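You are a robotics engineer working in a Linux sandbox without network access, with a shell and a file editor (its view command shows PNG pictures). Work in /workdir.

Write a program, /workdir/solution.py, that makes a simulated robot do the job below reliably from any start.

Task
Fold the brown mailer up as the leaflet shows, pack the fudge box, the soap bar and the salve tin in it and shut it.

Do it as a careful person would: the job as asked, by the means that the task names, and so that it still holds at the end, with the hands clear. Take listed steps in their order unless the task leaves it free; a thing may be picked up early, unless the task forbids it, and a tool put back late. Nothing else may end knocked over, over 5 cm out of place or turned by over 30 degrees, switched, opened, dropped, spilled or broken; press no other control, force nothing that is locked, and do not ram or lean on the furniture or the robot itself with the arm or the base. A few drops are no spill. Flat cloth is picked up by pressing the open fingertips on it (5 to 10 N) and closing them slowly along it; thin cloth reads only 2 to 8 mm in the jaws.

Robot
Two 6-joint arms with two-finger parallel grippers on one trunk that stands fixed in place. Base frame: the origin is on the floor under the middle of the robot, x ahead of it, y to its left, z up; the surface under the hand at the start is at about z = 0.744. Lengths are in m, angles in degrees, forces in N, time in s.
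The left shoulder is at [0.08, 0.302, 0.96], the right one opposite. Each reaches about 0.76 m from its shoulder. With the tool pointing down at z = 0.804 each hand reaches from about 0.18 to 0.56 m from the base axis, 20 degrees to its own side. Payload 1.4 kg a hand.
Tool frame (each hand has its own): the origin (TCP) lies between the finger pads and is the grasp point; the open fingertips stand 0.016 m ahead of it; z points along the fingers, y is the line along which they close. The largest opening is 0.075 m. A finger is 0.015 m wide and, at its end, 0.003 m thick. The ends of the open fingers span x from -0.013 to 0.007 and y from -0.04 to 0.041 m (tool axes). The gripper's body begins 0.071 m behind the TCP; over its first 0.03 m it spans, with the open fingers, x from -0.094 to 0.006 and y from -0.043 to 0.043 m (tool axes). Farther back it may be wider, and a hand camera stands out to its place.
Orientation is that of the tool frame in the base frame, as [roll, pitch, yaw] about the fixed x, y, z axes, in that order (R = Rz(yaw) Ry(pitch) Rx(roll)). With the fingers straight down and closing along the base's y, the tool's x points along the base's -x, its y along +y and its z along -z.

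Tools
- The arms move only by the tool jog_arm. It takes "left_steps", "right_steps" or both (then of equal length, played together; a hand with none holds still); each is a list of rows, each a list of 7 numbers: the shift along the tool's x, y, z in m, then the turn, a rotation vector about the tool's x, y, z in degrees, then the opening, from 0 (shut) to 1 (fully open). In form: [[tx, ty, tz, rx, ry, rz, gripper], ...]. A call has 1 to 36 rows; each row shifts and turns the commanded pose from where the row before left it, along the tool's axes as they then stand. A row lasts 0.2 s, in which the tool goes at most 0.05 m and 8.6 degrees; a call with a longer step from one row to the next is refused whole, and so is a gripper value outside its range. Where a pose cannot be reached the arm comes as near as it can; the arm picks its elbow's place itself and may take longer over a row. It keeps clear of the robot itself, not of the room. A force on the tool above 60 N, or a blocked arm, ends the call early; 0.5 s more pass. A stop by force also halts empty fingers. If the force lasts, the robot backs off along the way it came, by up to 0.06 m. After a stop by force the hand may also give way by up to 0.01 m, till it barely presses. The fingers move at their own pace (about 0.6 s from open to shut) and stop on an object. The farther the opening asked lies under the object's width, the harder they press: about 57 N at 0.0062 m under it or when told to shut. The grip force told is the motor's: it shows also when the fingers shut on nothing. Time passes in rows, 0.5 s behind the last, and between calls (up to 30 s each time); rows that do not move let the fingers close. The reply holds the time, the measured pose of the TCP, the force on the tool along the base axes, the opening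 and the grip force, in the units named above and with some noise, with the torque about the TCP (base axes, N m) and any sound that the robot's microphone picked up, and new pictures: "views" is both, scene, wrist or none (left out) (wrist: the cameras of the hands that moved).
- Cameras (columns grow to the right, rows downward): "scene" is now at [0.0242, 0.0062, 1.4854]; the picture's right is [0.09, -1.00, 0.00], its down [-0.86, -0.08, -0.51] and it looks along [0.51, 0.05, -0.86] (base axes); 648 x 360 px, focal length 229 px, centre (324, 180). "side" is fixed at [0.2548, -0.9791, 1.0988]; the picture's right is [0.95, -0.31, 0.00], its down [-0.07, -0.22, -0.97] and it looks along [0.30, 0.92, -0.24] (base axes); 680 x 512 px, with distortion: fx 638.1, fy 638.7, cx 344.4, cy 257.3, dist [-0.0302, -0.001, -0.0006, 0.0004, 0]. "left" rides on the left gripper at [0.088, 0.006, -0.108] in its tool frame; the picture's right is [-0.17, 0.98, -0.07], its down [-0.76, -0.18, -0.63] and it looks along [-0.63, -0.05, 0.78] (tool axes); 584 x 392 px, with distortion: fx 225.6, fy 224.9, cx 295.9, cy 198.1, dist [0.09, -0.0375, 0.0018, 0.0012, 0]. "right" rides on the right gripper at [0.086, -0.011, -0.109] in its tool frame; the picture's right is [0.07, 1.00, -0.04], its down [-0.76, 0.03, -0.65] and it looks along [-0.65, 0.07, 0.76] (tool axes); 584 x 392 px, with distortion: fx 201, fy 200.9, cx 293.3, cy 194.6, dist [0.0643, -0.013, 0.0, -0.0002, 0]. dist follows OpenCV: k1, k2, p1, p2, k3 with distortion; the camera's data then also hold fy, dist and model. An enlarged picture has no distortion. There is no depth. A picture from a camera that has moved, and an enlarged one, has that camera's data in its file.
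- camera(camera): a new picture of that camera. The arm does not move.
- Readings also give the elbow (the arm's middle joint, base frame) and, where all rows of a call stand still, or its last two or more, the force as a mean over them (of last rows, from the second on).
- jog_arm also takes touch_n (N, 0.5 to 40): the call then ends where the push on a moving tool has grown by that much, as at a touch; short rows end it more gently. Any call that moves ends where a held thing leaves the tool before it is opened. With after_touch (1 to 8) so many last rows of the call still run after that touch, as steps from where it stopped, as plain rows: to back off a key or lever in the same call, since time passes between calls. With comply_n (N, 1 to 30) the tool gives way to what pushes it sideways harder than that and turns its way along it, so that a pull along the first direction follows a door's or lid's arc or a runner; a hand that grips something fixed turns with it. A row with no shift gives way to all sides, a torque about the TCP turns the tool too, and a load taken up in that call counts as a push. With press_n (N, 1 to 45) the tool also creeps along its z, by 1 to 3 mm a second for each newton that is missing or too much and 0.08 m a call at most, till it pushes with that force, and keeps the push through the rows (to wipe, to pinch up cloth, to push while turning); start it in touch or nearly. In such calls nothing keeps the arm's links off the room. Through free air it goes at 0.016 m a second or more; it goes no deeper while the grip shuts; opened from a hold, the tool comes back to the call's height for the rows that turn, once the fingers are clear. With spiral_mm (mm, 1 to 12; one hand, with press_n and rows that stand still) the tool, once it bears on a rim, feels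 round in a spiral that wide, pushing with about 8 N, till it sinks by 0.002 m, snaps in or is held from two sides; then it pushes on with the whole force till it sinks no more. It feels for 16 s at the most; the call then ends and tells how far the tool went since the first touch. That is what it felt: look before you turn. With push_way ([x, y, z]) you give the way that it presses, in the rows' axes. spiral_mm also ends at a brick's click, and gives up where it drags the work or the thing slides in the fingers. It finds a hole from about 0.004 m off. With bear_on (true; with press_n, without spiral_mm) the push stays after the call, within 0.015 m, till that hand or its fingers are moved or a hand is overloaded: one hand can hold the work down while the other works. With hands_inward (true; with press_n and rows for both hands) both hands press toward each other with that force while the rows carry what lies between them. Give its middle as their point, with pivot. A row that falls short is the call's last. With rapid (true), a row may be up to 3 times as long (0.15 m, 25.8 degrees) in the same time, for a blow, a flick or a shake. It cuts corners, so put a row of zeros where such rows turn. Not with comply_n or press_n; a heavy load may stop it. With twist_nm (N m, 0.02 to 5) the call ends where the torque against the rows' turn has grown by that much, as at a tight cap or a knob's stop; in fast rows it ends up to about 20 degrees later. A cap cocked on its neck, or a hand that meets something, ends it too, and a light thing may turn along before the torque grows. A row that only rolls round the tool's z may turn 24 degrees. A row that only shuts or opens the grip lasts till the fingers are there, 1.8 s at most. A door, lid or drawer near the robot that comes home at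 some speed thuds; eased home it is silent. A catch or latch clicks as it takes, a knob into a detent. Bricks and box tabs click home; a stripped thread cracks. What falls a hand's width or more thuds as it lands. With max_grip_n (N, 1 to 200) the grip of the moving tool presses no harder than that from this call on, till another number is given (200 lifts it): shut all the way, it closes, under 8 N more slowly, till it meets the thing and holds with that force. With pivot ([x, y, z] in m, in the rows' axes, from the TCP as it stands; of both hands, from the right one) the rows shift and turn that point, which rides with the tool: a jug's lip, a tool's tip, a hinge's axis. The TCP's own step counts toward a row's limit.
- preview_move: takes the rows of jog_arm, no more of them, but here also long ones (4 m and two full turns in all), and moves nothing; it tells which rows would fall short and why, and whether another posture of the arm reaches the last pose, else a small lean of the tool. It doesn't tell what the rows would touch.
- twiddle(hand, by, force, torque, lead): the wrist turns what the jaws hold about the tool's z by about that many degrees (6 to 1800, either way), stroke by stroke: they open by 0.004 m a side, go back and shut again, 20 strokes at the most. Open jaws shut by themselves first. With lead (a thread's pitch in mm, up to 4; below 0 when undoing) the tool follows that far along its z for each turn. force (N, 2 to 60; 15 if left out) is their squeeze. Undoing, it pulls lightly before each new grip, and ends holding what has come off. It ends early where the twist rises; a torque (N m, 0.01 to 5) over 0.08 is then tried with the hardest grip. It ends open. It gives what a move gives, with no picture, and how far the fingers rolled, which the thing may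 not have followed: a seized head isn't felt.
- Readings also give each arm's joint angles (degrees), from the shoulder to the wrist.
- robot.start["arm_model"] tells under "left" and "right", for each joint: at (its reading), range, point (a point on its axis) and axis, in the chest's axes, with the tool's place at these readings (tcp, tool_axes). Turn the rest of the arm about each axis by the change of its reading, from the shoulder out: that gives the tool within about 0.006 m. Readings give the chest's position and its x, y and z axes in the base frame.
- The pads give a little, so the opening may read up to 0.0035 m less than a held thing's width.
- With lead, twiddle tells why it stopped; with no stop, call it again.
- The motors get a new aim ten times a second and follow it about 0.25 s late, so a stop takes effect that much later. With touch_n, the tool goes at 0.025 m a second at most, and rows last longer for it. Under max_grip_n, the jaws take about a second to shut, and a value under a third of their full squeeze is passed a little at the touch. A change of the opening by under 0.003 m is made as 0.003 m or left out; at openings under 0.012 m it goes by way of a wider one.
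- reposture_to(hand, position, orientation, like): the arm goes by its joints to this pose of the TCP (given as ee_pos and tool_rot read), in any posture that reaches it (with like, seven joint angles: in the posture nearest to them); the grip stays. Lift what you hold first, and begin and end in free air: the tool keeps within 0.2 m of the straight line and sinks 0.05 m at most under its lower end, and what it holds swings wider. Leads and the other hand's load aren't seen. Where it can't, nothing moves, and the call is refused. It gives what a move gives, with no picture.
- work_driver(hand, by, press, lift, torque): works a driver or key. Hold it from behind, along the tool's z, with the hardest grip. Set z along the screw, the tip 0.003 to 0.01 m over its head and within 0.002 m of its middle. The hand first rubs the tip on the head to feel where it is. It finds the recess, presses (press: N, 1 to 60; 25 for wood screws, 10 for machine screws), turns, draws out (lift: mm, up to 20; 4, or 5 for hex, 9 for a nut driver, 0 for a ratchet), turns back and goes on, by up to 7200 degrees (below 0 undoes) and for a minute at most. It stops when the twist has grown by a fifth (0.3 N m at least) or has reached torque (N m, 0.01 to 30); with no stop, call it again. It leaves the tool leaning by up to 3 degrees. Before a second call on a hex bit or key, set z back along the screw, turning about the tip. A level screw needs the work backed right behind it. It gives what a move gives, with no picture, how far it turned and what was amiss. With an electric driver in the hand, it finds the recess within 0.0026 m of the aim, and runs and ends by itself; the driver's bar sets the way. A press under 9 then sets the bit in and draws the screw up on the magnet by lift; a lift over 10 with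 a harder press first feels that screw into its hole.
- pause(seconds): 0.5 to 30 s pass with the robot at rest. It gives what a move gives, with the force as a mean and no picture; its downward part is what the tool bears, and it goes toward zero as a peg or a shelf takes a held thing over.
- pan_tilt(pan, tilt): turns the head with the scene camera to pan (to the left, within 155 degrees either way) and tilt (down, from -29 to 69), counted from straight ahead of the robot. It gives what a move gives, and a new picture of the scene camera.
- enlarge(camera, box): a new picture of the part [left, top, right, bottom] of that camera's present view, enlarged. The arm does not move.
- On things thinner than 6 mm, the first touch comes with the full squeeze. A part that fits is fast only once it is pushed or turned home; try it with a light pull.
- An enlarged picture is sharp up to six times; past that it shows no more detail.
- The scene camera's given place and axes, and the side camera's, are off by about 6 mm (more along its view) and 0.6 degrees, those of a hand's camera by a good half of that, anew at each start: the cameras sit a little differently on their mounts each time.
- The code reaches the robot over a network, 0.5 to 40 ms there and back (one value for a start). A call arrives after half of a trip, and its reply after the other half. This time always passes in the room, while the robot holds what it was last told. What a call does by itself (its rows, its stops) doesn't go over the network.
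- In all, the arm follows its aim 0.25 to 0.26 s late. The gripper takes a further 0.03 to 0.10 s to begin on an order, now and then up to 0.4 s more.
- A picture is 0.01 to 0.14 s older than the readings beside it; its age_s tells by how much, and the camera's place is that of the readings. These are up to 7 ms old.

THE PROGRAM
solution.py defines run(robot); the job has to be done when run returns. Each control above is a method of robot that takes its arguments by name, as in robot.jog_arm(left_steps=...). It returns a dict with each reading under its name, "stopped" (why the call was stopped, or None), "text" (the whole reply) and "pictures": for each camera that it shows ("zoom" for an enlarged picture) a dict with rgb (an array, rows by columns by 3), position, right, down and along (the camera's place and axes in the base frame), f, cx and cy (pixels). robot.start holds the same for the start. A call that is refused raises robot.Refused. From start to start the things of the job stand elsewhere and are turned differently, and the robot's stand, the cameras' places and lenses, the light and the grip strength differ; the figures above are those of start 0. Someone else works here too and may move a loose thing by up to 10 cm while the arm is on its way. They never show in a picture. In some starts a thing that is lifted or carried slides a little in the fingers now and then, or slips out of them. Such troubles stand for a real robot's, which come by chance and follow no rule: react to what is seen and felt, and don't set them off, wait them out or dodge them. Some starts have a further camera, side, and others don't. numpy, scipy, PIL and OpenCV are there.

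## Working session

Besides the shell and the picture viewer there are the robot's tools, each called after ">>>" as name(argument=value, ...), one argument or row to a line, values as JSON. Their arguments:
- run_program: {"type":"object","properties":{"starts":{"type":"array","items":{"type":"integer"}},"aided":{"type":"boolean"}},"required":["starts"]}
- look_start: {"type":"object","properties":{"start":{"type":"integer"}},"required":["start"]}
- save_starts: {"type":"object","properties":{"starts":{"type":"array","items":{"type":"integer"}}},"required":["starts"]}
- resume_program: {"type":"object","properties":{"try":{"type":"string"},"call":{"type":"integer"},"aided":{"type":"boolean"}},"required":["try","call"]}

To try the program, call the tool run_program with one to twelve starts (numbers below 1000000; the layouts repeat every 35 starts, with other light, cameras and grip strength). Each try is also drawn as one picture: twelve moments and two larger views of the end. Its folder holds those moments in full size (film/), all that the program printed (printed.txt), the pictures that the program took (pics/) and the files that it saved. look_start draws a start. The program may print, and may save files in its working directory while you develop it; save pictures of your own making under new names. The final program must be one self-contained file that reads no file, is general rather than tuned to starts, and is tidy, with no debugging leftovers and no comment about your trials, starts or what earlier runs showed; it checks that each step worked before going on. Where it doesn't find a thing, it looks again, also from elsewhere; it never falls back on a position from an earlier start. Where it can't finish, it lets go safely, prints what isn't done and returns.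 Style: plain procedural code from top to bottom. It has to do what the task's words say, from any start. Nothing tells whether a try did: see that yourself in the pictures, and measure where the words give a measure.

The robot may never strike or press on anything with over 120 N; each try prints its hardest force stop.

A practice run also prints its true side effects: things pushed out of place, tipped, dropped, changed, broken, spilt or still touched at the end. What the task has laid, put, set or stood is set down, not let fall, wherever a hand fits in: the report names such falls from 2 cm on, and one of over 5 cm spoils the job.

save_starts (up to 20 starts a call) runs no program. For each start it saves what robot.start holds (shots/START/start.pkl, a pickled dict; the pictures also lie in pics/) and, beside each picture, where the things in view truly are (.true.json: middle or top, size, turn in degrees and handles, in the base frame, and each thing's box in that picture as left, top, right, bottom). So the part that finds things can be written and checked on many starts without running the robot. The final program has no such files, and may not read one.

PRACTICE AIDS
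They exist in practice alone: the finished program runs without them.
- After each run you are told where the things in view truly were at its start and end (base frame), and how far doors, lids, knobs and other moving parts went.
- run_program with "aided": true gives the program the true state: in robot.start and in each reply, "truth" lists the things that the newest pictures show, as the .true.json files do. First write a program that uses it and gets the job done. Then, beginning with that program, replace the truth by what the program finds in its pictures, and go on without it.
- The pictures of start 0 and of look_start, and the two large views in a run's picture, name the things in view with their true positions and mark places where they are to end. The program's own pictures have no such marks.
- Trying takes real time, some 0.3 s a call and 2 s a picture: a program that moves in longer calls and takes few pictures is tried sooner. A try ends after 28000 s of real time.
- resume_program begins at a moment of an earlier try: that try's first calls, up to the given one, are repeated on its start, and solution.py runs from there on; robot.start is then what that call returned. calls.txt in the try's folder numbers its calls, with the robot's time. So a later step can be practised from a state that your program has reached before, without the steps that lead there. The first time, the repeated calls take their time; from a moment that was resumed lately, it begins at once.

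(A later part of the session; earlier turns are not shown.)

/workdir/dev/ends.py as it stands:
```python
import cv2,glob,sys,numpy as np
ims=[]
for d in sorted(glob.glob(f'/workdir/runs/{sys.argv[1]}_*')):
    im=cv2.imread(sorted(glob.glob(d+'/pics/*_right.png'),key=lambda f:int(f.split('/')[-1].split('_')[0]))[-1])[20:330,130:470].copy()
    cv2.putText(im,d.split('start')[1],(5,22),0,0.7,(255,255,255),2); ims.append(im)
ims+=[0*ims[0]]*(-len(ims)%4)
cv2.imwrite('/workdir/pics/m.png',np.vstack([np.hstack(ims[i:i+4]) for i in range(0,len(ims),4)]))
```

>>> run_program(
  starts=[267,268,270,271,272,274,275,276,277,278,280,281],
)

```text
start 267: the program ran to its end; ended at 867 s after 563 calls; force stops 0; side effects: none; picture: runs/197_start267/film.png
truly, at the start (base frame, m): brown mailer middle [0.429, -0.048, 0.733], turned 60.0 degrees; fudge box middle [0.386, 0.473, 0.742], turned 120.0 degrees; brown mailer inside top [0.426, -0.046, 0.734], turned 60.0 degrees; soap bar middle [0.32, 0.276, 0.741], turned -49.0 degrees; salve tin middle [0.387, -0.388, 0.741], turned 168.0 degrees; brown mailer left back ear middle [0.29, -0.107, 0.733], turned to 0.0 degrees (shut 90.0, open 0.0); brown mailer left outer wall middle [0.363, -0.161, 0.733], turned to -0.0 degrees (shut 90.0, open 0.0); brown mailer left wall top middle [0.345, -0.192, 0.733], turned to 0.0 degrees (shut 90.0, open 0.0); brown mailer back wall middle [0.35, -0.002, 0.733], turned to -0.0 degrees (shut 90.0, open 0.0); brown mailer left lid wing middle [0.216, -0.052, 0.733], turned to 0.0 degrees (shut 90.0, open 0.0); brown mailer left inner wall middle [0.327, -0.222, 0.733], turned to 0.0 degrees (shut 90.0, open 0.0); brown mailer lid middle [0.273, 0.044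, 0.733], turned to -0.0 degrees (shut 90.0, open 0.0); brown mailer right lid wing middle [0.328, 0.14, 0.733], turned to 0.0 degrees (shut 90.0, open 0.0); brown mailer left front ear middle [0.446, -0.198, 0.733], turned to -0.0 degrees (shut 90.0, open 0.0); brown mailer front wall middle [0.508, -0.094, 0.733], turned to 0.0 degrees (shut 90.0, open 0.0); brown mailer tuck flap middle [0.198, 0.087, 0.733], turned to -0.0 degrees (shut 90.0, open 0.0)
truly, at the end (base frame, m): brown mailer middle [0.398, 0.015, 0.733], turned -90.0 degrees; fudge box middle [0.401, 0.067, 0.745], turned -179.0 degrees; brown mailer inside top [0.402, 0.015, 0.734], turned -90.0 degrees; soap bar middle [0.407, -0.037, 0.744], turned -1.0 degrees; salve tin middle [0.4, 0.015, 0.744], turned 119.0 degrees
truly, parts that move: brown mailer left back ear turns from 90 (shut) to 0 (open) degrees: 0 at the start, -74 to 153.2 on the way, 89.5 at the end; brown mailer left outer wall turns from 90 (shut) to 0 (open) degrees: -0 at the start, -0 to 90.4 on the way, 89.6 at the end; brown mailer left wall top turns from 90 (shut) to 0 (open) degrees: 0 at the start, 0 to 98.5 on the way, 93.6 at the end; brown mailer back wall turns from 90 (shut) to 0 (open) degrees: -0 at the start, -0 to 161.2 on the way, 91.2 at the end; brown mailer left lid wing turns from 90 (shut) to 0 (open) degrees: 0 at the start, 0 to 159.8 on the way, 91.8 at the end; brown mailer left inner wall turns from 90 (shut) to 0 (open) degrees: 0 at the start, 0 to 113.2 on the way, 85.7 at the end; brown mailer lid turns from 90 (shut) to 0 (open) degrees: -0 at the start, -16.5 to 91.2 on the way, 91.2 at the end; brown mailer right lid wing turns from 90 (shut) to 0 (open) degrees: 0 at the start, 0 to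 160.3 on the way, 92.2 at the end

start 268: the program ran to its end; ended at 924 s after 580 calls; force stops 0; side effects: none; picture: runs/197_start268/film.png
truly, at the start (base frame, m): brown mailer middle [0.354, -0.068, 0.742], turned -50.0 degrees; fudge box middle [0.342, 0.246, 0.751], turned 0.0 degrees; brown mailer inside top [0.357, -0.065, 0.743], turned -50.0 degrees; soap bar middle [0.492, 0.288, 0.75], turned -92.0 degrees; salve tin middle [0.345, -0.321, 0.749], turned -9.0 degrees; brown mailer left back ear middle [0.344, 0.083, 0.742], turned to 0.0 degrees (shut 90.0, open 0.0); brown mailer left wall top middle [0.246, 0.059, 0.742], turned to -0.0 degrees (shut 90.0, open 0.0); brown mailer left inner wall middle [0.223, 0.086, 0.742], turned to -0.0 degrees (shut 90.0, open 0.0); brown mailer left outer wall middle [0.269, 0.032, 0.742], turned to -0.0 degrees (shut 90.0, open 0.0); brown mailer left lid wing middle [0.42, 0.135, 0.742], turned to 0.0 degrees (shut 90.0, open 0.0); brown mailer front wall middle [0.285, -0.127, 0.742], turned to 0.0 degrees (shut 90.0, open 0.0); brown mailer back wall middle [0.424, -0.008, 0.742], turned to -0.0 degrees (shut 90.0, open 0.0); brown mailer left front ear middle [0.207, -0.034, 0.742], turned to -0.0 degrees (shut 90.0, open 0.0); brown mailer lid middle [0.492, 0.05, 0.742], turned to -0.0 degrees (shut 90.0, open 0.0); brown mailer right front ear middle [0.364, -0.219, 0.742], turned to -0.0 degrees (shut 90.0, open 0.0); brown mailer tuck flap middle [0.558, 0.106, 0.742], turned to -0.0 degrees (shut 90.0, open 0.0)
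truly, at the end (base frame, m): brown mailer middle [0.401, 0.003, 0.742], turned -90.0 degrees; fudge box middle [0.404, 0.062, 0.754], turned -1.0 degrees; brown mailer inside top [0.405, 0.003, 0.743], turned -90.0 degrees; soap bar middle [0.409, -0.051, 0.753], turned -1.0 degrees; salve tin middle [0.406, 0.008, 0.752], turned 47.0 degrees
truly, parts that move: brown mailer left back ear turns from 90 (shut) to 0 (open) degrees: 0 at the start, -75.4 to 151.8 on the way, 89.5 at the end; brown mailer left wall top turns from 90 (shut) to 0 (open) degrees: -0 at the start, -0 to 98.4 on the way, 93.3 at the end; brown mailer left inner wall turns from 90 (shut) to 0 (open) degrees: -0 at the start, -0 to 106.5 on the way, 86 at the end; brown mailer left outer wall turns from 90 (shut) to 0 (open) degrees: -0 at the start, -0 to 90.4 on the way, 89.6 at the end; brown mailer left lid wing turns from 90 (shut) to 0 (open) degrees: 0 at the start, 0 to 159.4 on the way, 91.6 at the end; brown mailer front wall turns from 90 (shut) to 0 (open) degrees: 0 at the start, 0 to 160.2 on the way, 89.2 at the end; brown mailer back wall turns from 90 (shut) to 0 (open) degrees: -0 at the start, -0 to 161.6 on the way, 91.2 at the end; brown mailer left front ear turns from 90 (shut) to 0 (open) degrees: -0 at the start, -74.8 to 158.9 on the way, 89.5 at the end

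start 270: the program ran to its end; ended at 983 s after 630 calls; force stops 0; side effects: none; picture: runs/197_start270/film.png
truly, at the start (base frame, m): brown mailer middle [0.413, -0.044, 0.743], turned -162.0 degrees; fudge box middle [0.322, 0.108, 0.752], turned 45.0 degrees; brown mailer inside top [0.414, -0.048, 0.745], turned -162.0 degrees; soap bar middle [0.474, 0.319, 0.751], turned 177.0 degrees; salve tin middle [0.299, -0.495, 0.751], turned 51.0 degrees; brown mailer right back ear middle [0.326, -0.168, 0.743], turned to 0.0 degrees (shut 90.0, open 0.0); brown mailer right outer wall middle [0.289, -0.086, 0.743], turned to -0.0 degrees (shut 90.0, open 0.0); brown mailer right wall top middle [0.255, -0.097, 0.743], turned to -0.0 degrees (shut 90.0, open 0.0); brown mailer right inner wall middle [0.221, -0.108, 0.743], turned to -0.0 degrees (shut 90.0, open 0.0); brown mailer right lid wing middle [0.365, -0.252, 0.743], turned to 0.0 degrees (shut 90.0, open 0.0); brown mailer back wall middle [0.442, -0.131, 0.743], turned to -0.0 degrees (shut 90.0, open 0.0); brown mailer right front ear middle [0.27, 0.003, 0.743], turned to -0.0 degrees (shut 90.0, open 0.0); brown mailer front wall middle [0.384, 0.042, 0.743], turned to 0.0 degrees (shut 90.0, open 0.0); brown mailer lid middle [0.47, -0.217, 0.743], turned to -0.0 degrees (shut 90.0, open 0.0); brown mailer left front ear middle [0.5, 0.079, 0.743], turned to -0.0 degrees (shut 90.0, open 0.0); brown mailer tuck flap middle [0.497, -0.299, 0.743], turned to -0.0 degrees (shut 90.0, open 0.0)
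truly, at the end (base frame, m): brown mailer middle [0.408, 0.007, 0.743], turned -89.0 degrees; fudge box middle [0.411, 0.059, 0.755], turned 3.0 degrees; brown mailer inside top [0.412, 0.007, 0.745], turned -89.0 degrees; soap bar middle [0.415, -0.05, 0.754], turned -178.0 degrees; salve tin middle [0.411, 0.009, 0.754], turned 166.0 degrees
truly, parts that move: brown mailer right back ear turns from 90 (shut) to 0 (open) degrees: 0 at the start, -72.7 to 151.8 on the way, 89.5 at the end; brown mailer right outer wall turns from 90 (shut) to 0 (open) degrees: -0 at the start, -0.1 to 90.4 on the way, 89.6 at the end; brown mailer right wall top turns from 90 (shut) to 0 (open) degrees: -0 at the start, -0.3 to 98.3 on the way, 92.9 at the end; brown mailer right inner wall turns from 90 (shut) to 0 (open) degrees: -0 at the start, -0 to 109.1 on the way, 86.5 at the end; brown mailer right lid wing turns from 90 (shut) to 0 (open) degrees: 0 at the start, 0 to 158.6 on the way, 90.8 at the end; brown mailer back wall turns from 90 (shut) to 0 (open) degrees: -0 at the start, -0 to 160.6 on the way, 91.1 at the end; brown mailer right front ear turns from 90 (shut) to 0 (open) degrees: -0 at the start, -74.7 to 155.9 on the way, 89.5 at the end; brown mailer front wall turns from 90 (shut) to 0 (open) degrees: 0 at the start, -0.1 to 160.2 on the way, 89.3 at the end

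start 271: the program ran to its end; ended at 887 s after 571 calls; force stops 0; side effects: none; picture: runs/197_start271/film.png
truly, at the start (base frame, m): brown mailer middle [0.376, 0.077, 0.737], turned -64.0 degrees; fudge box middle [0.344, 0.386, 0.746], turned -169.0 degrees; brown mailer inside top [0.38, 0.079, 0.738], turned -64.0 degrees; soap bar middle [0.383, 0.308, 0.746], turned 23.0 degrees; salve tin middle [0.487, -0.283, 0.746], turned 120.0 degrees; brown mailer front wall middle [0.294, 0.037, 0.737], turned to 0.0 degrees (shut 90.0, open 0.0); brown mailer right front ear middle [0.349, -0.072, 0.737], turned to -0.0 degrees (shut 90.0, open 0.0); brown mailer right outer wall middle [0.434, -0.041, 0.737], turned to -0.0 degrees (shut 90.0, open 0.0); brown mailer left wall top middle [0.303, 0.227, 0.737], turned to 0.0 degrees (shut 90.0, open 0.0); brown mailer left outer wall middle [0.318, 0.194, 0.737], turned to -0.0 degrees (shut 90.0, open 0.0); brown mailer left inner wall middle [0.287, 0.258, 0.737], turned to 0.0 degrees (shut 90.0, open 0.0); brown mailer right wall top middle [0.45, -0.073, 0.737], turned to 0.0 degrees (shut 90.0, open 0.0); brown mailer left back ear middle [0.404, 0.225, 0.737], turned to 0.0 degrees (shut 90.0, open 0.0); brown mailer left front ear middle [0.242, 0.146, 0.737], turned to -0.0 degrees (shut 90.0, open 0.0); brown mailer right inner wall middle [0.465, -0.105, 0.737], turned to 0.0 degrees (shut 90.0, open 0.0); brown mailer left lid wing middle [0.491, 0.257, 0.737], turned to 0.0 degrees (shut 90.0, open 0.0)
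truly, at the end (base frame, m): brown mailer middle [0.406, -0.009, 0.737], turned -88.0 degrees; fudge box middle [0.408, 0.051, 0.749], turned -178.0 degrees; brown mailer inside top [0.41, -0.009, 0.738], turned -88.0 degrees; soap bar middle [0.416, -0.068, 0.749], turned 3.0 degrees; salve tin middle [0.415, -0.006, 0.749], turned 118.0 degrees
truly, parts that move: brown mailer front wall turns from 90 (shut) to 0 (open) degrees: 0 at the start, 0 to 160.2 on the way, 89.3 at the end; brown mailer right front ear turns from 90 (shut) to 0 (open) degrees: -0 at the start, -74.5 to 155.7 on the way, 89.5 at the end; brown mailer right outer wall turns from 90 (shut) to 0 (open) degrees: -0 at the start, -0 to 90.4 on the way, 89.6 at the end; brown mailer left wall top turns from 90 (shut) to 0 (open) degrees: 0 at the start, 0 to 98.9 on the way, 93.7 at the end; brown mailer left outer wall turns from 90 (shut) to 0 (open) degrees: -0 at the start, -0 to 90.4 on the way, 89.6 at the end; brown mailer left inner wall turns from 90 (shut) to 0 (open) degrees: 0 at the start, 0 to 109.8 on the way, 85.6 at the end; brown mailer right wall top turns from 90 (shut) to 0 (open) degrees: 0 at the start, -0.4 to 98.8 on the way, 93.3 at the end; brown mailer left back ear turns from 90 (shut) to 0 (open) degrees: 0 at the start, -58.3 to 153.3 on the way, 89.5 at the end

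start 272: the program ran to its end; ended at 1033 s after 643 calls; force stops 0; side effects: none; picture: runs/197_start272/film.png
truly, at the start (base frame, m): brown mailer middle [0.279, -0.008, 0.745], turned -85.0 degrees; fudge box middle [0.504, 0.252, 0.754], turned -103.0 degrees; brown mailer inside top [0.283, -0.008, 0.746], turned -85.0 degrees; soap bar middle [0.335, 0.347, 0.754], turned 103.0 degrees; salve tin middle [0.235, -0.309, 0.753], turned 169.0 degrees; brown mailer right outer wall middle [0.29, -0.139, 0.745], turned to -0.0 degrees (shut 90.0, open 0.0); brown mailer front wall middle [0.188, -0.016, 0.745], turned to 0.0 degrees (shut 90.0, open 0.0); brown mailer right front ear middle [0.2, -0.137, 0.745], turned to -0.0 degrees (shut 90.0, open 0.0); brown mailer right wall top middle [0.293, -0.175, 0.745], turned to 0.0 degrees (shut 90.0, open 0.0); brown mailer back wall middle [0.371, -0.001, 0.745], turned to -0.0 degrees (shut 90.0, open 0.0); brown mailer left inner wall middle [0.262, 0.193, 0.745], turned to 0.0 degrees (shut 90.0, open 0.0); brown mailer right back ear middle [0.379, -0.122, 0.745], turned to 0.0 degrees (shut 90.0, open 0.0); brown mailer left wall top middle [0.265, 0.158, 0.745], turned to 0.0 degrees (shut 90.0, open 0.0); brown mailer left back ear middle [0.359, 0.12, 0.745], turned to 0.0 degrees (shut 90.0, open 0.0); brown mailer right inner wall middle [0.296, -0.21, 0.745], turned to 0.0 degrees (shut 90.0, open 0.0); brown mailer left outer wall middle [0.268, 0.122, 0.745], turned to -0.0 degrees (shut 90.0, open 0.0)
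truly, at the end (base frame, m): brown mailer middle [0.408, -0.003, 0.745], turned -90.0 degrees; fudge box middle [0.412, 0.053, 0.757], turned 180.0 degrees; brown mailer inside top [0.412, -0.003, 0.746], turned -90.0 degrees; soap bar middle [0.413, -0.06, 0.757], turned 0.0 degrees; salve tin middle [0.409, -0.003, 0.756], turned -110.0 degrees
truly, parts that move: brown mailer right outer wall turns from 90 (shut) to 0 (open) degrees: -0 at the start, -0 to 90.4 on the way, 89.6 at the end; brown mailer front wall turns from 90 (shut) to 0 (open) degrees: 0 at the start, 0 to 160 on the way, 89.3 at the end; brown mailer right front ear turns from 90 (shut) to 0 (open) degrees: -0 at the start, -74.1 to 153.8 on the way, 89.5 at the end; brown mailer right wall top turns from 90 (shut) to 0 (open) degrees: 0 at the start, -0.4 to 87.9 on the way, 86.9 at the end; brown mailer back wall turns from 90 (shut) to 0 (open) degrees: -0 at the start, -0 to 160.1 on the way, 91.1 at the end; brown mailer left inner wall turns from 90 (shut) to 0 (open) degrees: 0 at the start, 0 to 117.8 on the way, 85.7 at the end; brown mailer right back ear turns from 90 (shut) to 0 (open) degrees: 0 at the start, -71.1 to 153.6 on the way, 89.5 at the end; brown mailer left wall top turns from 90 (shut) to 0 (open) degrees: 0 at the start, 0 to 94.9 on the way, 93.7 at the end

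start 274: the program ran to its end; ended at 954 s after 607 calls; force stops 0; side effects: none; picture: runs/197_start274/film.png
truly, at the start (base frame, m): brown mailer middle [0.453, 0.154, 0.751], turned -141.0 degrees; fudge box middle [0.386, 0.383, 0.759], turned 86.0 degrees; brown mailer inside top [0.456, 0.151, 0.753], turned -141.0 degrees; soap bar middle [0.293, 0.428, 0.76], turned -20.0 degrees; salve tin middle [0.508, -0.343, 0.759], turned 163.0 degrees; brown mailer right inner wall middle [0.297, 0.026, 0.751], turned to 0.0 degrees (shut 90.0, open 0.0); brown mailer right wall top middle [0.324, 0.048, 0.751], turned to 0.0 degrees (shut 90.0, open 0.0); brown mailer right outer wall middle [0.352, 0.071, 0.751], turned to -0.0 degrees (shut 90.0, open 0.0); brown mailer front wall middle [0.395, 0.224, 0.751], turned to 0.0 degrees (shut 90.0, open 0.0); brown mailer right back ear middle [0.417, 0.007, 0.751], turned to 0.0 degrees (shut 90.0, open 0.0); brown mailer right front ear middle [0.302, 0.147, 0.751], turned to -0.0 degrees (shut 90.0, open 0.0); brown mailer left front ear middle [0.49, 0.301, 0.751], turned to -0.0 degrees (shut 90.0, open 0.0); brown mailer right lid wing middle [0.483, -0.057, 0.751], turned to 0.0 degrees (shut 90.0, open 0.0); brown mailer left outer wall middle [0.554, 0.237, 0.751], turned to -0.0 degrees (shut 90.0, open 0.0); brown mailer back wall middle [0.511, 0.083, 0.751], turned to -0.0 degrees (shut 90.0, open 0.0); brown mailer left wall top middle [0.582, 0.26, 0.751], turned to 0.0 degrees (shut 90.0, open 0.0)
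truly, at the end (base frame, m): brown mailer middle [0.409, 0.026, 0.751], turned -88.0 degrees; fudge box middle [0.411, 0.086, 0.762], turned 1.0 degrees; brown mailer inside top [0.413, 0.026, 0.753], turned -88.0 degrees; soap bar middle [0.415, -0.031, 0.763], turned 4.0 degrees; salve tin middle [0.414, 0.029, 0.762], turned 166.0 degrees
truly, parts that move: brown mailer right inner wall turns from 90 (shut) to 0 (open) degrees: 0 at the start, 0 to 119.5 on the way, 86.6 at the end; brown mailer right wall top turns from 90 (shut) to 0 (open) degrees: 0 at the start, -0.4 to 94.1 on the way, 92.8 at the end; brown mailer right outer wall turns from 90 (shut) to 0 (open) degrees: -0 at the start, -0 to 90.4 on the way, 89.6 at the end; brown mailer front wall turns from 90 (shut) to 0 (open) degrees: 0 at the start, 0 to 160.4 on the way, 89.2 at the end; brown mailer right back ear turns from 90 (shut) to 0 (open) degrees: 0 at the start, -74 to 156.9 on the way, 89.5 at the end; brown mailer right front ear turns from 90 (shut) to 0 (open) degrees: -0 at the start, -75.7 to 153.6 on the way, 89.5 at the end; brown mailer left front ear turns from 90 (shut) to 0 (open) degrees: -0 at the start, -75.7 to 157.9 on the way, 89.5 at the end; brown mailer right lid wing turns from 90 (shut) to 0 (open) degrees: 0 at the start, 0 to 159.3 on the way, 91.6 at the end

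start 275: the program ran to its end; ended at 895 s after 568 calls; force stops 0; side effects: none; picture: runs/197_start275/film.png
truly, at the start (base frame, m): brown mailer middle [0.454, 0.115, 0.734], turned -85.0 degrees; fudge box middle [0.457, -0.29, 0.742], turned -153.0 degrees; brown mailer inside top [0.458, 0.115, 0.736], turned -85.0 degrees; soap bar middle [0.386, 0.464, 0.743], turned 105.0 degrees; salve tin middle [0.593, 0.329, 0.743], turned -179.0 degrees; brown mailer right front ear middle [0.376, -0.015, 0.734], turned to -0.0 degrees (shut 90.0, open 0.0); brown mailer left front ear middle [0.353, 0.227, 0.734], turned to -0.0 degrees (shut 90.0, open 0.0); brown mailer front wall middle [0.363, 0.106, 0.734], turned to 0.0 degrees (shut 90.0, open 0.0); brown mailer left outer wall middle [0.441, 0.245, 0.734], turned to -0.0 degrees (shut 90.0, open 0.0); brown mailer left wall top middle [0.438, 0.281, 0.734], turned to 0.0 degrees (shut 90.0, open 0.0); brown mailer left inner wall middle [0.435, 0.316, 0.734], turned to 0.0 degrees (shut 90.0, open 0.0); brown mailer right outer wall middle [0.466, -0.016, 0.734], turned to -0.0 degrees (shut 90.0, open 0.0); brown mailer right wall top middle [0.47, -0.051, 0.734], turned to 0.0 degrees (shut 90.0, open 0.0); brown mailer right inner wall middle [0.473, -0.087, 0.734], turned to 0.0 degrees (shut 90.0, open 0.0); brown mailer left back ear middle [0.532, 0.244, 0.734], turned to 0.0 degrees (shut 90.0, open 0.0); brown mailer back wall middle [0.545, 0.123, 0.734], turned to -0.0 degrees (shut 90.0, open 0.0)
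truly, at the end (base frame, m): brown mailer middle [0.391, 0.001, 0.734], turned -87.0 degrees; fudge box middle [0.395, 0.059, 0.745], turned -177.0 degrees; brown mailer inside top [0.395, 0.001, 0.736], turned -87.0 degrees; soap bar middle [0.395, -0.057, 0.746], turned 3.0 degrees; salve tin middle [0.393, 0.001, 0.746], turned -129.0 degrees
truly, parts that move: brown mailer right front ear turns from 90 (shut) to 0 (open) degrees: -0 at the start, -76.2 to 156.6 on the way, 89.5 at the end; brown mailer left front ear turns from 90 (shut) to 0 (open) degrees: -0 at the start, -76.2 to 160.3 on the way, 89.6 at the end; brown mailer front wall turns from 90 (shut) to 0 (open) degrees: 0 at the start, 0 to 160.6 on the way, 89.3 at the end; brown mailer left outer wall turns from 90 (shut) to 0 (open) degrees: -0 at the start, -2.1 to 90.4 on the way, 89.6 at the end; brown mailer left wall top turns from 90 (shut) to 0 (open) degrees: 0 at the start, 0 to 94.2 on the way, 93 at the end; brown mailer left inner wall turns from 90 (shut) to 0 (open) degrees: 0 at the start, 0 to 119.3 on the way, 86.3 at the end; brown mailer right outer wall turns from 90 (shut) to 0 (open) degrees: -0 at the start, -0 to 90.4 on the way, 89.6 at the end; brown mailer right wall top turns from 90 (shut) to 0 (open) degrees: 0 at the start, -0.4 to 98.7 on the way, 90.3 at the end

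start 276: the program ran to its end; ended at 932 s after 593 calls; force stops 0; side effects: none; picture: runs/197_start276/film.png
truly, at the start (base frame, m): brown mailer middle [0.453, 0.089, 0.735], turned -79.0 degrees; fudge box middle [0.478, 0.408, 0.743], turned -63.0 degrees; brown mailer inside top [0.457, 0.089, 0.736], turned -79.0 degrees; soap bar middle [0.345, -0.313, 0.743], turned -117.0 degrees; salve tin middle [0.723, 0.325, 0.743], turned 106.0 degrees; brown mailer left front ear middle [0.342, 0.191, 0.735], turned to -0.0 degrees (shut 90.0, open 0.0); brown mailer left wall top middle [0.421, 0.253, 0.735], turned to 0.0 degrees (shut 90.0, open 0.0); brown mailer left inner wall middle [0.415, 0.287, 0.735], turned to 0.0 degrees (shut 90.0, open 0.0); brown mailer left outer wall middle [0.428, 0.217, 0.735], turned to -0.0 degrees (shut 90.0, open 0.0); brown mailer right front ear middle [0.387, -0.047, 0.735], turned to -0.0 degrees (shut 90.0, open 0.0); brown mailer front wall middle [0.363, 0.071, 0.735], turned to 0.0 degrees (shut 90.0, open 0.0); brown mailer left back ear middle [0.519, 0.225, 0.735], turned to 0.0 degrees (shut 90.0, open 0.0); brown mailer right outer wall middle [0.478, -0.04, 0.735], turned to -0.0 degrees (shut 90.0, open 0.0); brown mailer right wall top middle [0.485, -0.075, 0.735], turned to 0.0 degrees (shut 90.0, open 0.0); brown mailer right inner wall middle [0.491, -0.11, 0.735], turned to 0.0 degrees (shut 90.0, open 0.0); brown mailer back wall middle [0.543, 0.106, 0.735], turned to -0.0 degrees (shut 90.0, open 0.0)
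truly, at the end (base frame, m): brown mailer middle [0.412, 0.001, 0.735], turned -90.0 degrees; fudge box middle [0.417, 0.06, 0.746], turned -1.0 degrees; brown mailer inside top [0.416, 0.001, 0.736], turned -90.0 degrees; soap bar middle [0.416, -0.05, 0.746], turned 178.0 degrees; salve tin middle [0.421, 0.003, 0.746], turned 62.0 degrees
truly, parts that move: brown mailer left front ear turns from 90 (shut) to 0 (open) degrees: -0 at the start, -76 to 159.7 on the way, 89.5 at the end; brown mailer left wall top turns from 90 (shut) to 0 (open) degrees: 0 at the start, 0 to 98.4 on the way, 93.8 at the end; brown mailer left inner wall turns from 90 (shut) to 0 (open) degrees: 0 at the start, 0 to 112.5 on the way, 85.5 at the end; brown mailer left outer wall turns from 90 (shut) to 0 (open) degrees: -0 at the start, -0.1 to 90.4 on the way, 89.6 at the end; brown mailer right front ear turns from 90 (shut) to 0 (open) degrees: -0 at the start, -76 to 157.6 on the way, 89.5 at the end; brown mailer front wall turns from 90 (shut) to 0 (open) degrees: 0 at the start, 0 to 160.5 on the way, 89.3 at the end; brown mailer left back ear turns from 90 (shut) to 0 (open) degrees: 0 at the start, -73 to 151.2 on the way, 89.5 at the end; brown mailer right outer wall turns from 90 (shut) to 0 (open) degrees: -0 at the start, -0 to 90.4 on the way, 89.6 at the end

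start 277: the program ran to its end; ended at 910 s after 590 calls; force stops 0; side effects: none; picture: runs/197_start277/film.png
truly, at the start (base frame, m): brown mailer middle [0.464, 0.019, 0.741], turned 155.0 degrees; fudge box middle [0.298, -0.293, 0.75], turned -94.0 degrees; brown mailer inside top [0.462, 0.015, 0.742], turned 155.0 degrees; soap bar middle [0.305, 0.357, 0.748], turned -25.0 degrees; salve tin middle [0.531, 0.307, 0.748], turned 143.0 degrees; brown mailer right lid wing middle [0.287, -0.099, 0.741], turned to 0.0 degrees (shut 90.0, open 0.0); brown mailer right back ear middle [0.316, -0.012, 0.741], turned to 0.0 degrees (shut 90.0, open 0.0); brown mailer lid middle [0.388, -0.146, 0.741], turned to -0.0 degrees (shut 90.0, open 0.0); brown mailer back wall middle [0.425, -0.064, 0.741], turned to -0.0 degrees (shut 90.0, open 0.0); brown mailer tuck flap middle [0.351, -0.224, 0.741], turned to -0.0 degrees (shut 90.0, open 0.0); brown mailer right outer wall middle [0.345, 0.074, 0.741], turned to -0.0 degrees (shut 90.0, open 0.0); brown mailer right wall top middle [0.313, 0.089, 0.741], turned to 0.0 degrees (shut 90.0, open 0.0); brown mailer right inner wall middle [0.281, 0.104, 0.741], turned to 0.0 degrees (shut 90.0, open 0.0); brown mailer left lid wing middle [0.488, -0.193, 0.741], turned to 0.0 degrees (shut 90.0, open 0.0); brown mailer right front ear middle [0.392, 0.152, 0.741], turned to -0.0 degrees (shut 90.0, open 0.0); brown mailer left back ear middle [0.536, -0.114, 0.741], turned to 0.0 degrees (shut 90.0, open 0.0)
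truly, at the end (base frame, m): brown mailer middle [0.427, -0.006, 0.741], turned -91.0 degrees; fudge box middle [0.43, 0.044, 0.753], turned 179.0 degrees; brown mailer inside top [0.431, -0.006, 0.742], turned -91.0 degrees; soap bar middle [0.438, -0.06, 0.751], turned 4.0 degrees; salve tin middle [0.432, -0.007, 0.751], turned 95.0 degrees
truly, parts that move: brown mailer right lid wing turns from 90 (shut) to 0 (open) degrees: 0 at the start, 0 to 158.6 on the way, 91.4 at the end; brown mailer right back ear turns from 90 (shut) to 0 (open) degrees: 0 at the start, -55.1 to 153.3 on the way, 89.5 at the end; brown mailer lid turns from 90 (shut) to 0 (open) degrees: -0 at the start, -10 to 91.3 on the way, 91.3 at the end; brown mailer back wall turns from 90 (shut) to 0 (open) degrees: -0 at the start, -0 to 157.7 on the way, 91 at the end; brown mailer tuck flap turns from 90 (shut) to 0 (open) degrees: -0 at the start, -0 to 115.5 on the way, 88.3 at the end; brown mailer right outer wall turns from 90 (shut) to 0 (open) degrees: -0 at the start, -0 to 90.4 on the way, 89.6 at the end; brown mailer right wall top turns from 90 (shut) to 0 (open) degrees: 0 at the start, -0.5 to 99 on the way, 92.8 at the end; brown mailer right inner wall turns from 90 (shut) to 0 (open) degrees: 0 at the start, 0 to 117.2 on the way, 86.6 at the end

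start 278: the program ran to its end; ended at 1038 s after 665 calls; force stops 0; side effects: none; picture: runs/197_start278/film.png
truly, at the start (base frame, m): brown mailer middle [0.463, 0.003, 0.74], turned -169.0 degrees; fudge box middle [0.435, 0.192, 0.748], turned 54.0 degrees; brown mailer inside top [0.464, -0.001, 0.742], turned -169.0 degrees; soap bar middle [0.558, 0.273, 0.749], turned 29.0 degrees; salve tin middle [0.319, -0.246, 0.749], turned -82.0 degrees; brown mailer right back ear middle [0.361, -0.108, 0.74], turned to 0.0 degrees (shut 90.0, open 0.0); brown mailer right wall top middle [0.299, -0.028, 0.74], turned to -0.0 degrees (shut 90.0, open 0.0); brown mailer right outer wall middle [0.335, -0.022, 0.74], turned to -0.0 degrees (shut 90.0, open 0.0); brown mailer right inner wall middle [0.265, -0.035, 0.74], turned to -0.0 degrees (shut 90.0, open 0.0); brown mailer right front ear middle [0.327, 0.069, 0.74], turned to -0.0 degrees (shut 90.0, open 0.0); brown mailer front wall middle [0.446, 0.092, 0.74], turned to 0.0 degrees (shut 90.0, open 0.0); brown mailer right lid wing middle [0.388, -0.197, 0.74], turned to 0.0 degrees (shut 90.0, open 0.0); brown mailer back wall middle [0.48, -0.087, 0.74], turned to -0.0 degrees (shut 90.0, open 0.0); brown mailer lid middle [0.497, -0.176, 0.74], turned to -0.0 degrees (shut 90.0, open 0.0); brown mailer left front ear middle [0.566, 0.114, 0.74], turned to -0.0 degrees (shut 90.0, open 0.0); brown mailer tuck flap middle [0.513, -0.26, 0.74], turned to -0.0 degrees (shut 90.0, open 0.0)
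truly, at the end (base frame, m): brown mailer middle [0.411, -0.007, 0.74], turned -89.0 degrees; fudge box middle [0.412, 0.052, 0.751], turned 0.0 degrees; brown mailer inside top [0.415, -0.007, 0.742], turned -89.0 degrees; soap bar middle [0.412, -0.061, 0.752], turned 1.0 degrees; salve tin middle [0.412, -0.002, 0.752], turned -142.0 degrees
truly, parts that move: brown mailer right back ear turns from 90 (shut) to 0 (open) degrees: 0 at the start, -56.7 to 153 on the way, 89.5 at the end; brown mailer right wall top turns from 90 (shut) to 0 (open) degrees: -0 at the start, -0.4 to 99.1 on the way, 93.1 at the end; brown mailer right outer wall turns from 90 (shut) to 0 (open) degrees: -0 at the start, -0 to 90.4 on the way, 89.6 at the end; brown mailer right inner wall turns from 90 (shut) to 0 (open) degrees: -0 at the start, -0 to 119.3 on the way, 86.3 at the end; brown mailer right front ear turns from 90 (shut) to 0 (open) degrees: -0 at the start, -75.5 to 159.8 on the way, 89.5 at the end; brown mailer front wall turns from 90 (shut) to 0 (open) degrees: 0 at the start, 0 to 160.4 on the way, 89.3 at the end; brown mailer right lid wing turns from 90 (shut) to 0 (open) degrees: 0 at the start, 0 to 158.5 on the way, 90.9 at the end; brown mailer back wall turns from 90 (shut) to 0 (open) degrees: -0 at the start, -0 to 157.9 on the way, 91 at the end

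start 280: the program ran to its end; ended at 851 s after 532 calls; force stops 0; side effects: none; picture: runs/197_start280/film.png
truly, at the start (base frame, m): brown mailer middle [0.446, 0.127, 0.745], turned 25.0 degrees; fudge box middle [0.326, 0.448, 0.754], turned 38.0 degrees; brown mailer inside top [0.444, 0.131, 0.747], turned 25.0 degrees; soap bar middle [0.573, 0.342, 0.754], turned -110.0 degrees; salve tin middle [0.327, -0.161, 0.754], turned -31.0 degrees; brown mailer left inner wall middle [0.263, 0.042, 0.745], turned to -0.0 degrees (shut 90.0, open 0.0); brown mailer left wall top middle [0.295, 0.057, 0.745], turned to -0.0 degrees (shut 90.0, open 0.0); brown mailer left outer wall middle [0.327, 0.072, 0.745], turned to -0.0 degrees (shut 90.0, open 0.0); brown mailer left front ear middle [0.374, -0.006, 0.745], turned to -0.0 degrees (shut 90.0, open 0.0); brown mailer left lid wing middle [0.268, 0.245, 0.745], turned to 0.0 degrees (shut 90.0, open 0.0); brown mailer lid middle [0.369, 0.292, 0.745], turned to -0.0 degrees (shut 90.0, open 0.0); brown mailer tuck flap middle [0.333, 0.37, 0.745], turned to -0.0 degrees (shut 90.0, open 0.0); brown mailer left back ear middle [0.298, 0.158, 0.745], turned to 0.0 degrees (shut 90.0, open 0.0); brown mailer back wall middle [0.407, 0.21, 0.745], turned to -0.0 degrees (shut 90.0, open 0.0); brown mailer front wall middle [0.484, 0.044, 0.745], turned to 0.0 degrees (shut 90.0, open 0.0); brown mailer right lid wing middle [0.47, 0.339, 0.745], turned to 0.0 degrees (shut 90.0, open 0.0)
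truly, at the end (base frame, m): brown mailer middle [0.409, 0.013, 0.745], turned -89.0 degrees; fudge box middle [0.409, 0.071, 0.757], turned 0.0 degrees; brown mailer inside top [0.413, 0.013, 0.747], turned -89.0 degrees; soap bar middle [0.416, -0.044, 0.757], turned -178.0 degrees; salve tin middle [0.409, 0.013, 0.757], turned -69.0 degrees
truly, parts that move: brown mailer left inner wall turns from 90 (shut) to 0 (open) degrees: -0 at the start, -0 to 119.5 on the way, 90.2 at the end; brown mailer left wall top turns from 90 (shut) to 0 (open) degrees: -0 at the start, -0 to 90.3 on the way, 89.2 at the end; brown mailer left outer wall turns from 90 (shut) to 0 (open) degrees: -0 at the start, -0 to 90.4 on the way, 89.6 at the end; brown mailer left front ear turns from 90 (shut) to 0 (open) degrees: -0 at the start, -75.2 to 157.9 on the way, 89.5 at the end; brown mailer left lid wing turns from 90 (shut) to 0 (open) degrees: 0 at the start, 0 to 158.6 on the way, 91.3 at the end; brown mailer lid turns from 90 (shut) to 0 (open) degrees: -0 at the start, -17.3 to 91.3 on the way, 91.3 at the end; brown mailer tuck flap turns from 90 (shut) to 0 (open) degrees: -0 at the start, -0 to 118.5 on the way, 88.3 at the end; brown mailer left back ear turns from 90 (shut) to 0 (open) degrees: 0 at the start, -76 to 153.8 on the way, 89.5 at the end

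start 281: the program ran to its end; ended at 878 s after 556 calls; force stops 0; side effects: none; picture: runs/197_start281/film.png
truly, at the start (base frame, m): brown mailer middle [0.45, 0.049, 0.748], turned -72.0 degrees; fudge box middle [0.422, 0.408, 0.757], turned -104.0 degrees; brown mailer inside top [0.454, 0.05, 0.749], turned -72.0 degrees; soap bar middle [0.419, -0.222, 0.756], turned -16.0 degrees; salve tin middle [0.624, 0.47, 0.757], turned -161.0 degrees; brown mailer left inner wall middle [0.386, 0.241, 0.748], turned to 0.0 degrees (shut 90.0, open 0.0); brown mailer left wall top middle [0.397, 0.207, 0.748], turned to 0.0 degrees (shut 90.0, open 0.0); brown mailer left outer wall middle [0.409, 0.173, 0.748], turned to -0.0 degrees (shut 90.0, open 0.0); brown mailer left front ear middle [0.326, 0.135, 0.748], turned to -0.0 degrees (shut 90.0, open 0.0); brown mailer left back ear middle [0.497, 0.192, 0.748], turned to 0.0 degrees (shut 90.0, open 0.0); brown mailer left lid wing middle [0.588, 0.211, 0.748], turned to 0.0 degrees (shut 90.0, open 0.0); brown mailer front wall middle [0.363, 0.02, 0.748], turned to 0.0 degrees (shut 90.0, open 0.0); brown mailer back wall middle [0.537, 0.078, 0.748], turned to -0.0 degrees (shut 90.0, open 0.0); brown mailer lid middle [0.622, 0.106, 0.748], turned to -0.0 degrees (shut 90.0, open 0.0); brown mailer right front ear middle [0.402, -0.095, 0.748], turned to -0.0 degrees (shut 90.0, open 0.0); brown mailer right inner wall middle [0.513, -0.143, 0.748], turned to 0.0 degrees (shut 90.0, open 0.0)
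truly, at the end (base frame, m): brown mailer middle [0.403, -0.009, 0.748], turned -90.0 degrees; fudge box middle [0.404, 0.039, 0.76], turned -178.0 degrees; brown mailer inside top [0.407, -0.009, 0.749], turned -90.0 degrees; soap bar middle [0.408, -0.065, 0.759], turned 1.0 degrees; salve tin middle [0.409, -0.006, 0.76], turned -157.0 degrees
truly, parts that move: brown mailer left inner wall turns from 90 (shut) to 0 (open) degrees: 0 at the start, 0 to 109.9 on the way, 87.4 at the end; brown mailer left wall top turns from 90 (shut) to 0 (open) degrees: 0 at the start, 0 to 99.1 on the way, 92 at the end; brown mailer left outer wall turns from 90 (shut) to 0 (open) degrees: -0 at the start, -0.1 to 90.4 on the way, 89.6 at the end; brown mailer left front ear turns from 90 (shut) to 0 (open) degrees: -0 at the start, -74.9 to 156.6 on the way, 89.5 at the end; brown mailer left back ear turns from 90 (shut) to 0 (open) degrees: 0 at the start, -67.1 to 150.2 on the way, 89.5 at the end; brown mailer left lid wing turns from 90 (shut) to 0 (open) degrees: 0 at the start, 0 to 157.8 on the way, 90.8 at the end; brown mailer front wall turns from 90 (shut) to 0 (open) degrees: 0 at the start, 0 to 160.3 on the way, 89.2 at the end; brown mailer back wall turns from 90 (shut) to 0 (open) degrees: -0 at the start, -0 to 158.9 on the way, 91.2 at the end
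```

```bash
cd /workdir && for d in runs/197_*; do n=$(grep -c . $d/calls.txt); echo "$d lid looks $(ls $d/pics | grep _right.png | awk -F_ -v n=$n '$1+0>n-40' | wc -l): $(cat $d/printed.txt | tr '\n' '|' | cut -c1-400)"; done; python3 dev/ends.py 197
```

```text
runs/197_start267 lid looks 1: 
runs/197_start268 lid looks 1: 
runs/197_start270 lid looks 1: 
runs/197_start271 lid looks 1: 
runs/197_start272 lid looks 1: 
runs/197_start274 lid looks 1: 
runs/197_start275 lid looks 1: 
runs/197_start276 lid looks 1: 
runs/197_start277 lid looks 1: 
runs/197_start278 lid looks 1: 
runs/197_start280 lid looks 1: 
runs/197_start281 lid looks 1: 
```

View /workdir/pics/m.png

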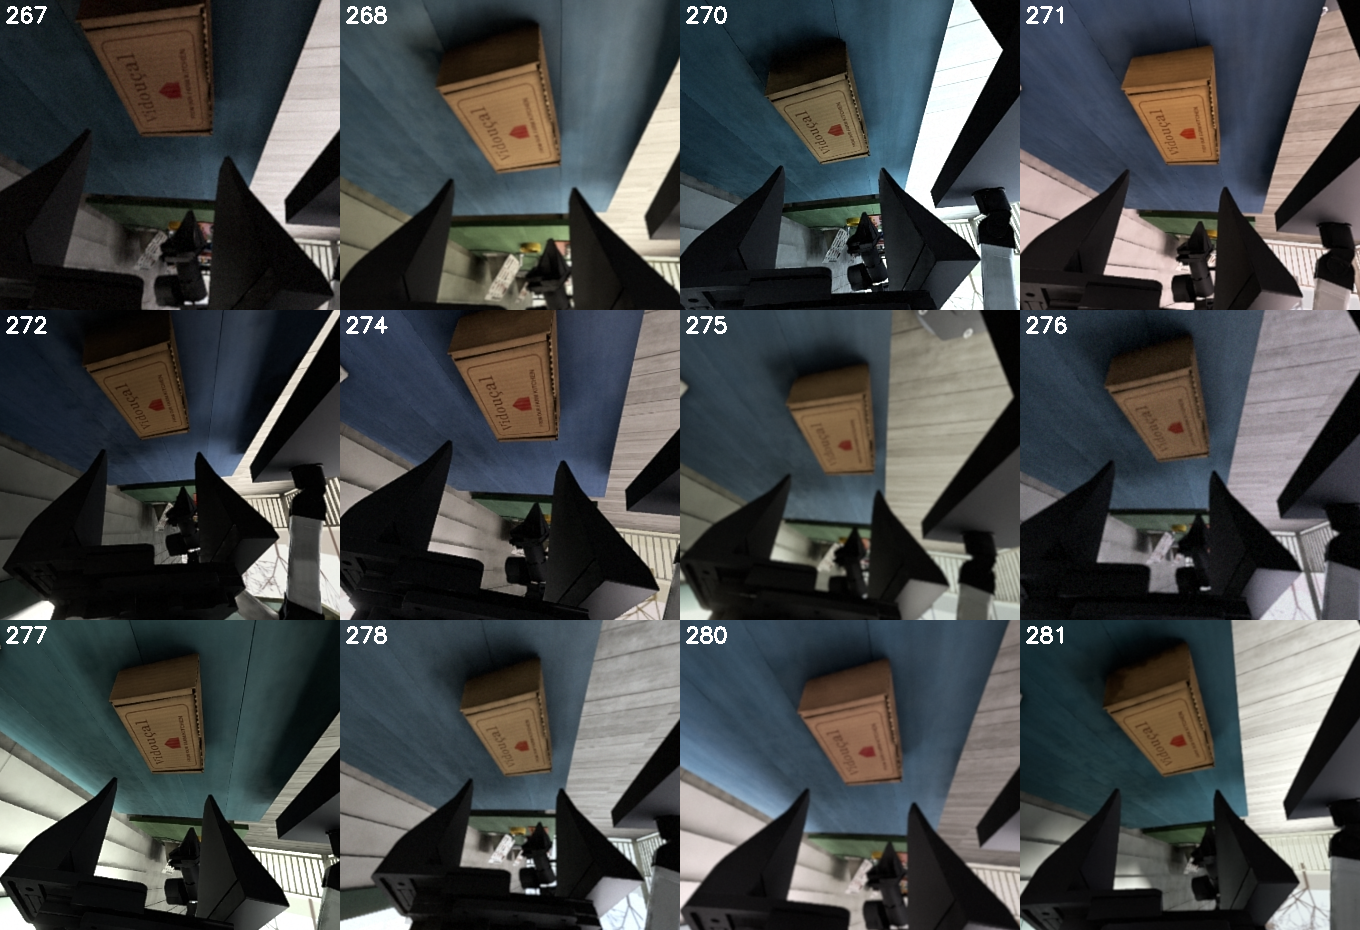

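```bash
cd /workdir && md5sum solution.py hist/197.py runs/197_start281/solution.py && cmp solution.py hist/197.py && cp solution.py best.py; grep -n "^import\|^from" solution.py; grep -n -i -E "truth|pickle|\bopen\(|exec\(|imwrite|imread|/workdir|debug|trial" solution.py; grep -n "print(" solution.py
```

```text
f6c819f88bce89c97c93e52109a16973  solution.py
f6c819f88bce89c97c93e52109a16973  hist/197.py
f6c819f88bce89c97c93e52109a16973  runs/197_start281/solution.py
6:import re
8:import cv2
9:import numpy as np
10:from scipy.optimize import least_squares
11:from scipy.spatial.transform import Rotation
2007:            print(f'Trouble in {STEPS[done][1]}: {trouble}')
2012:                print(f'Trouble in drawing back: {trouble}')
2014:        print('Not done: ' + ', '.join(words for _, words in STEPS[done:]) + '.')
```

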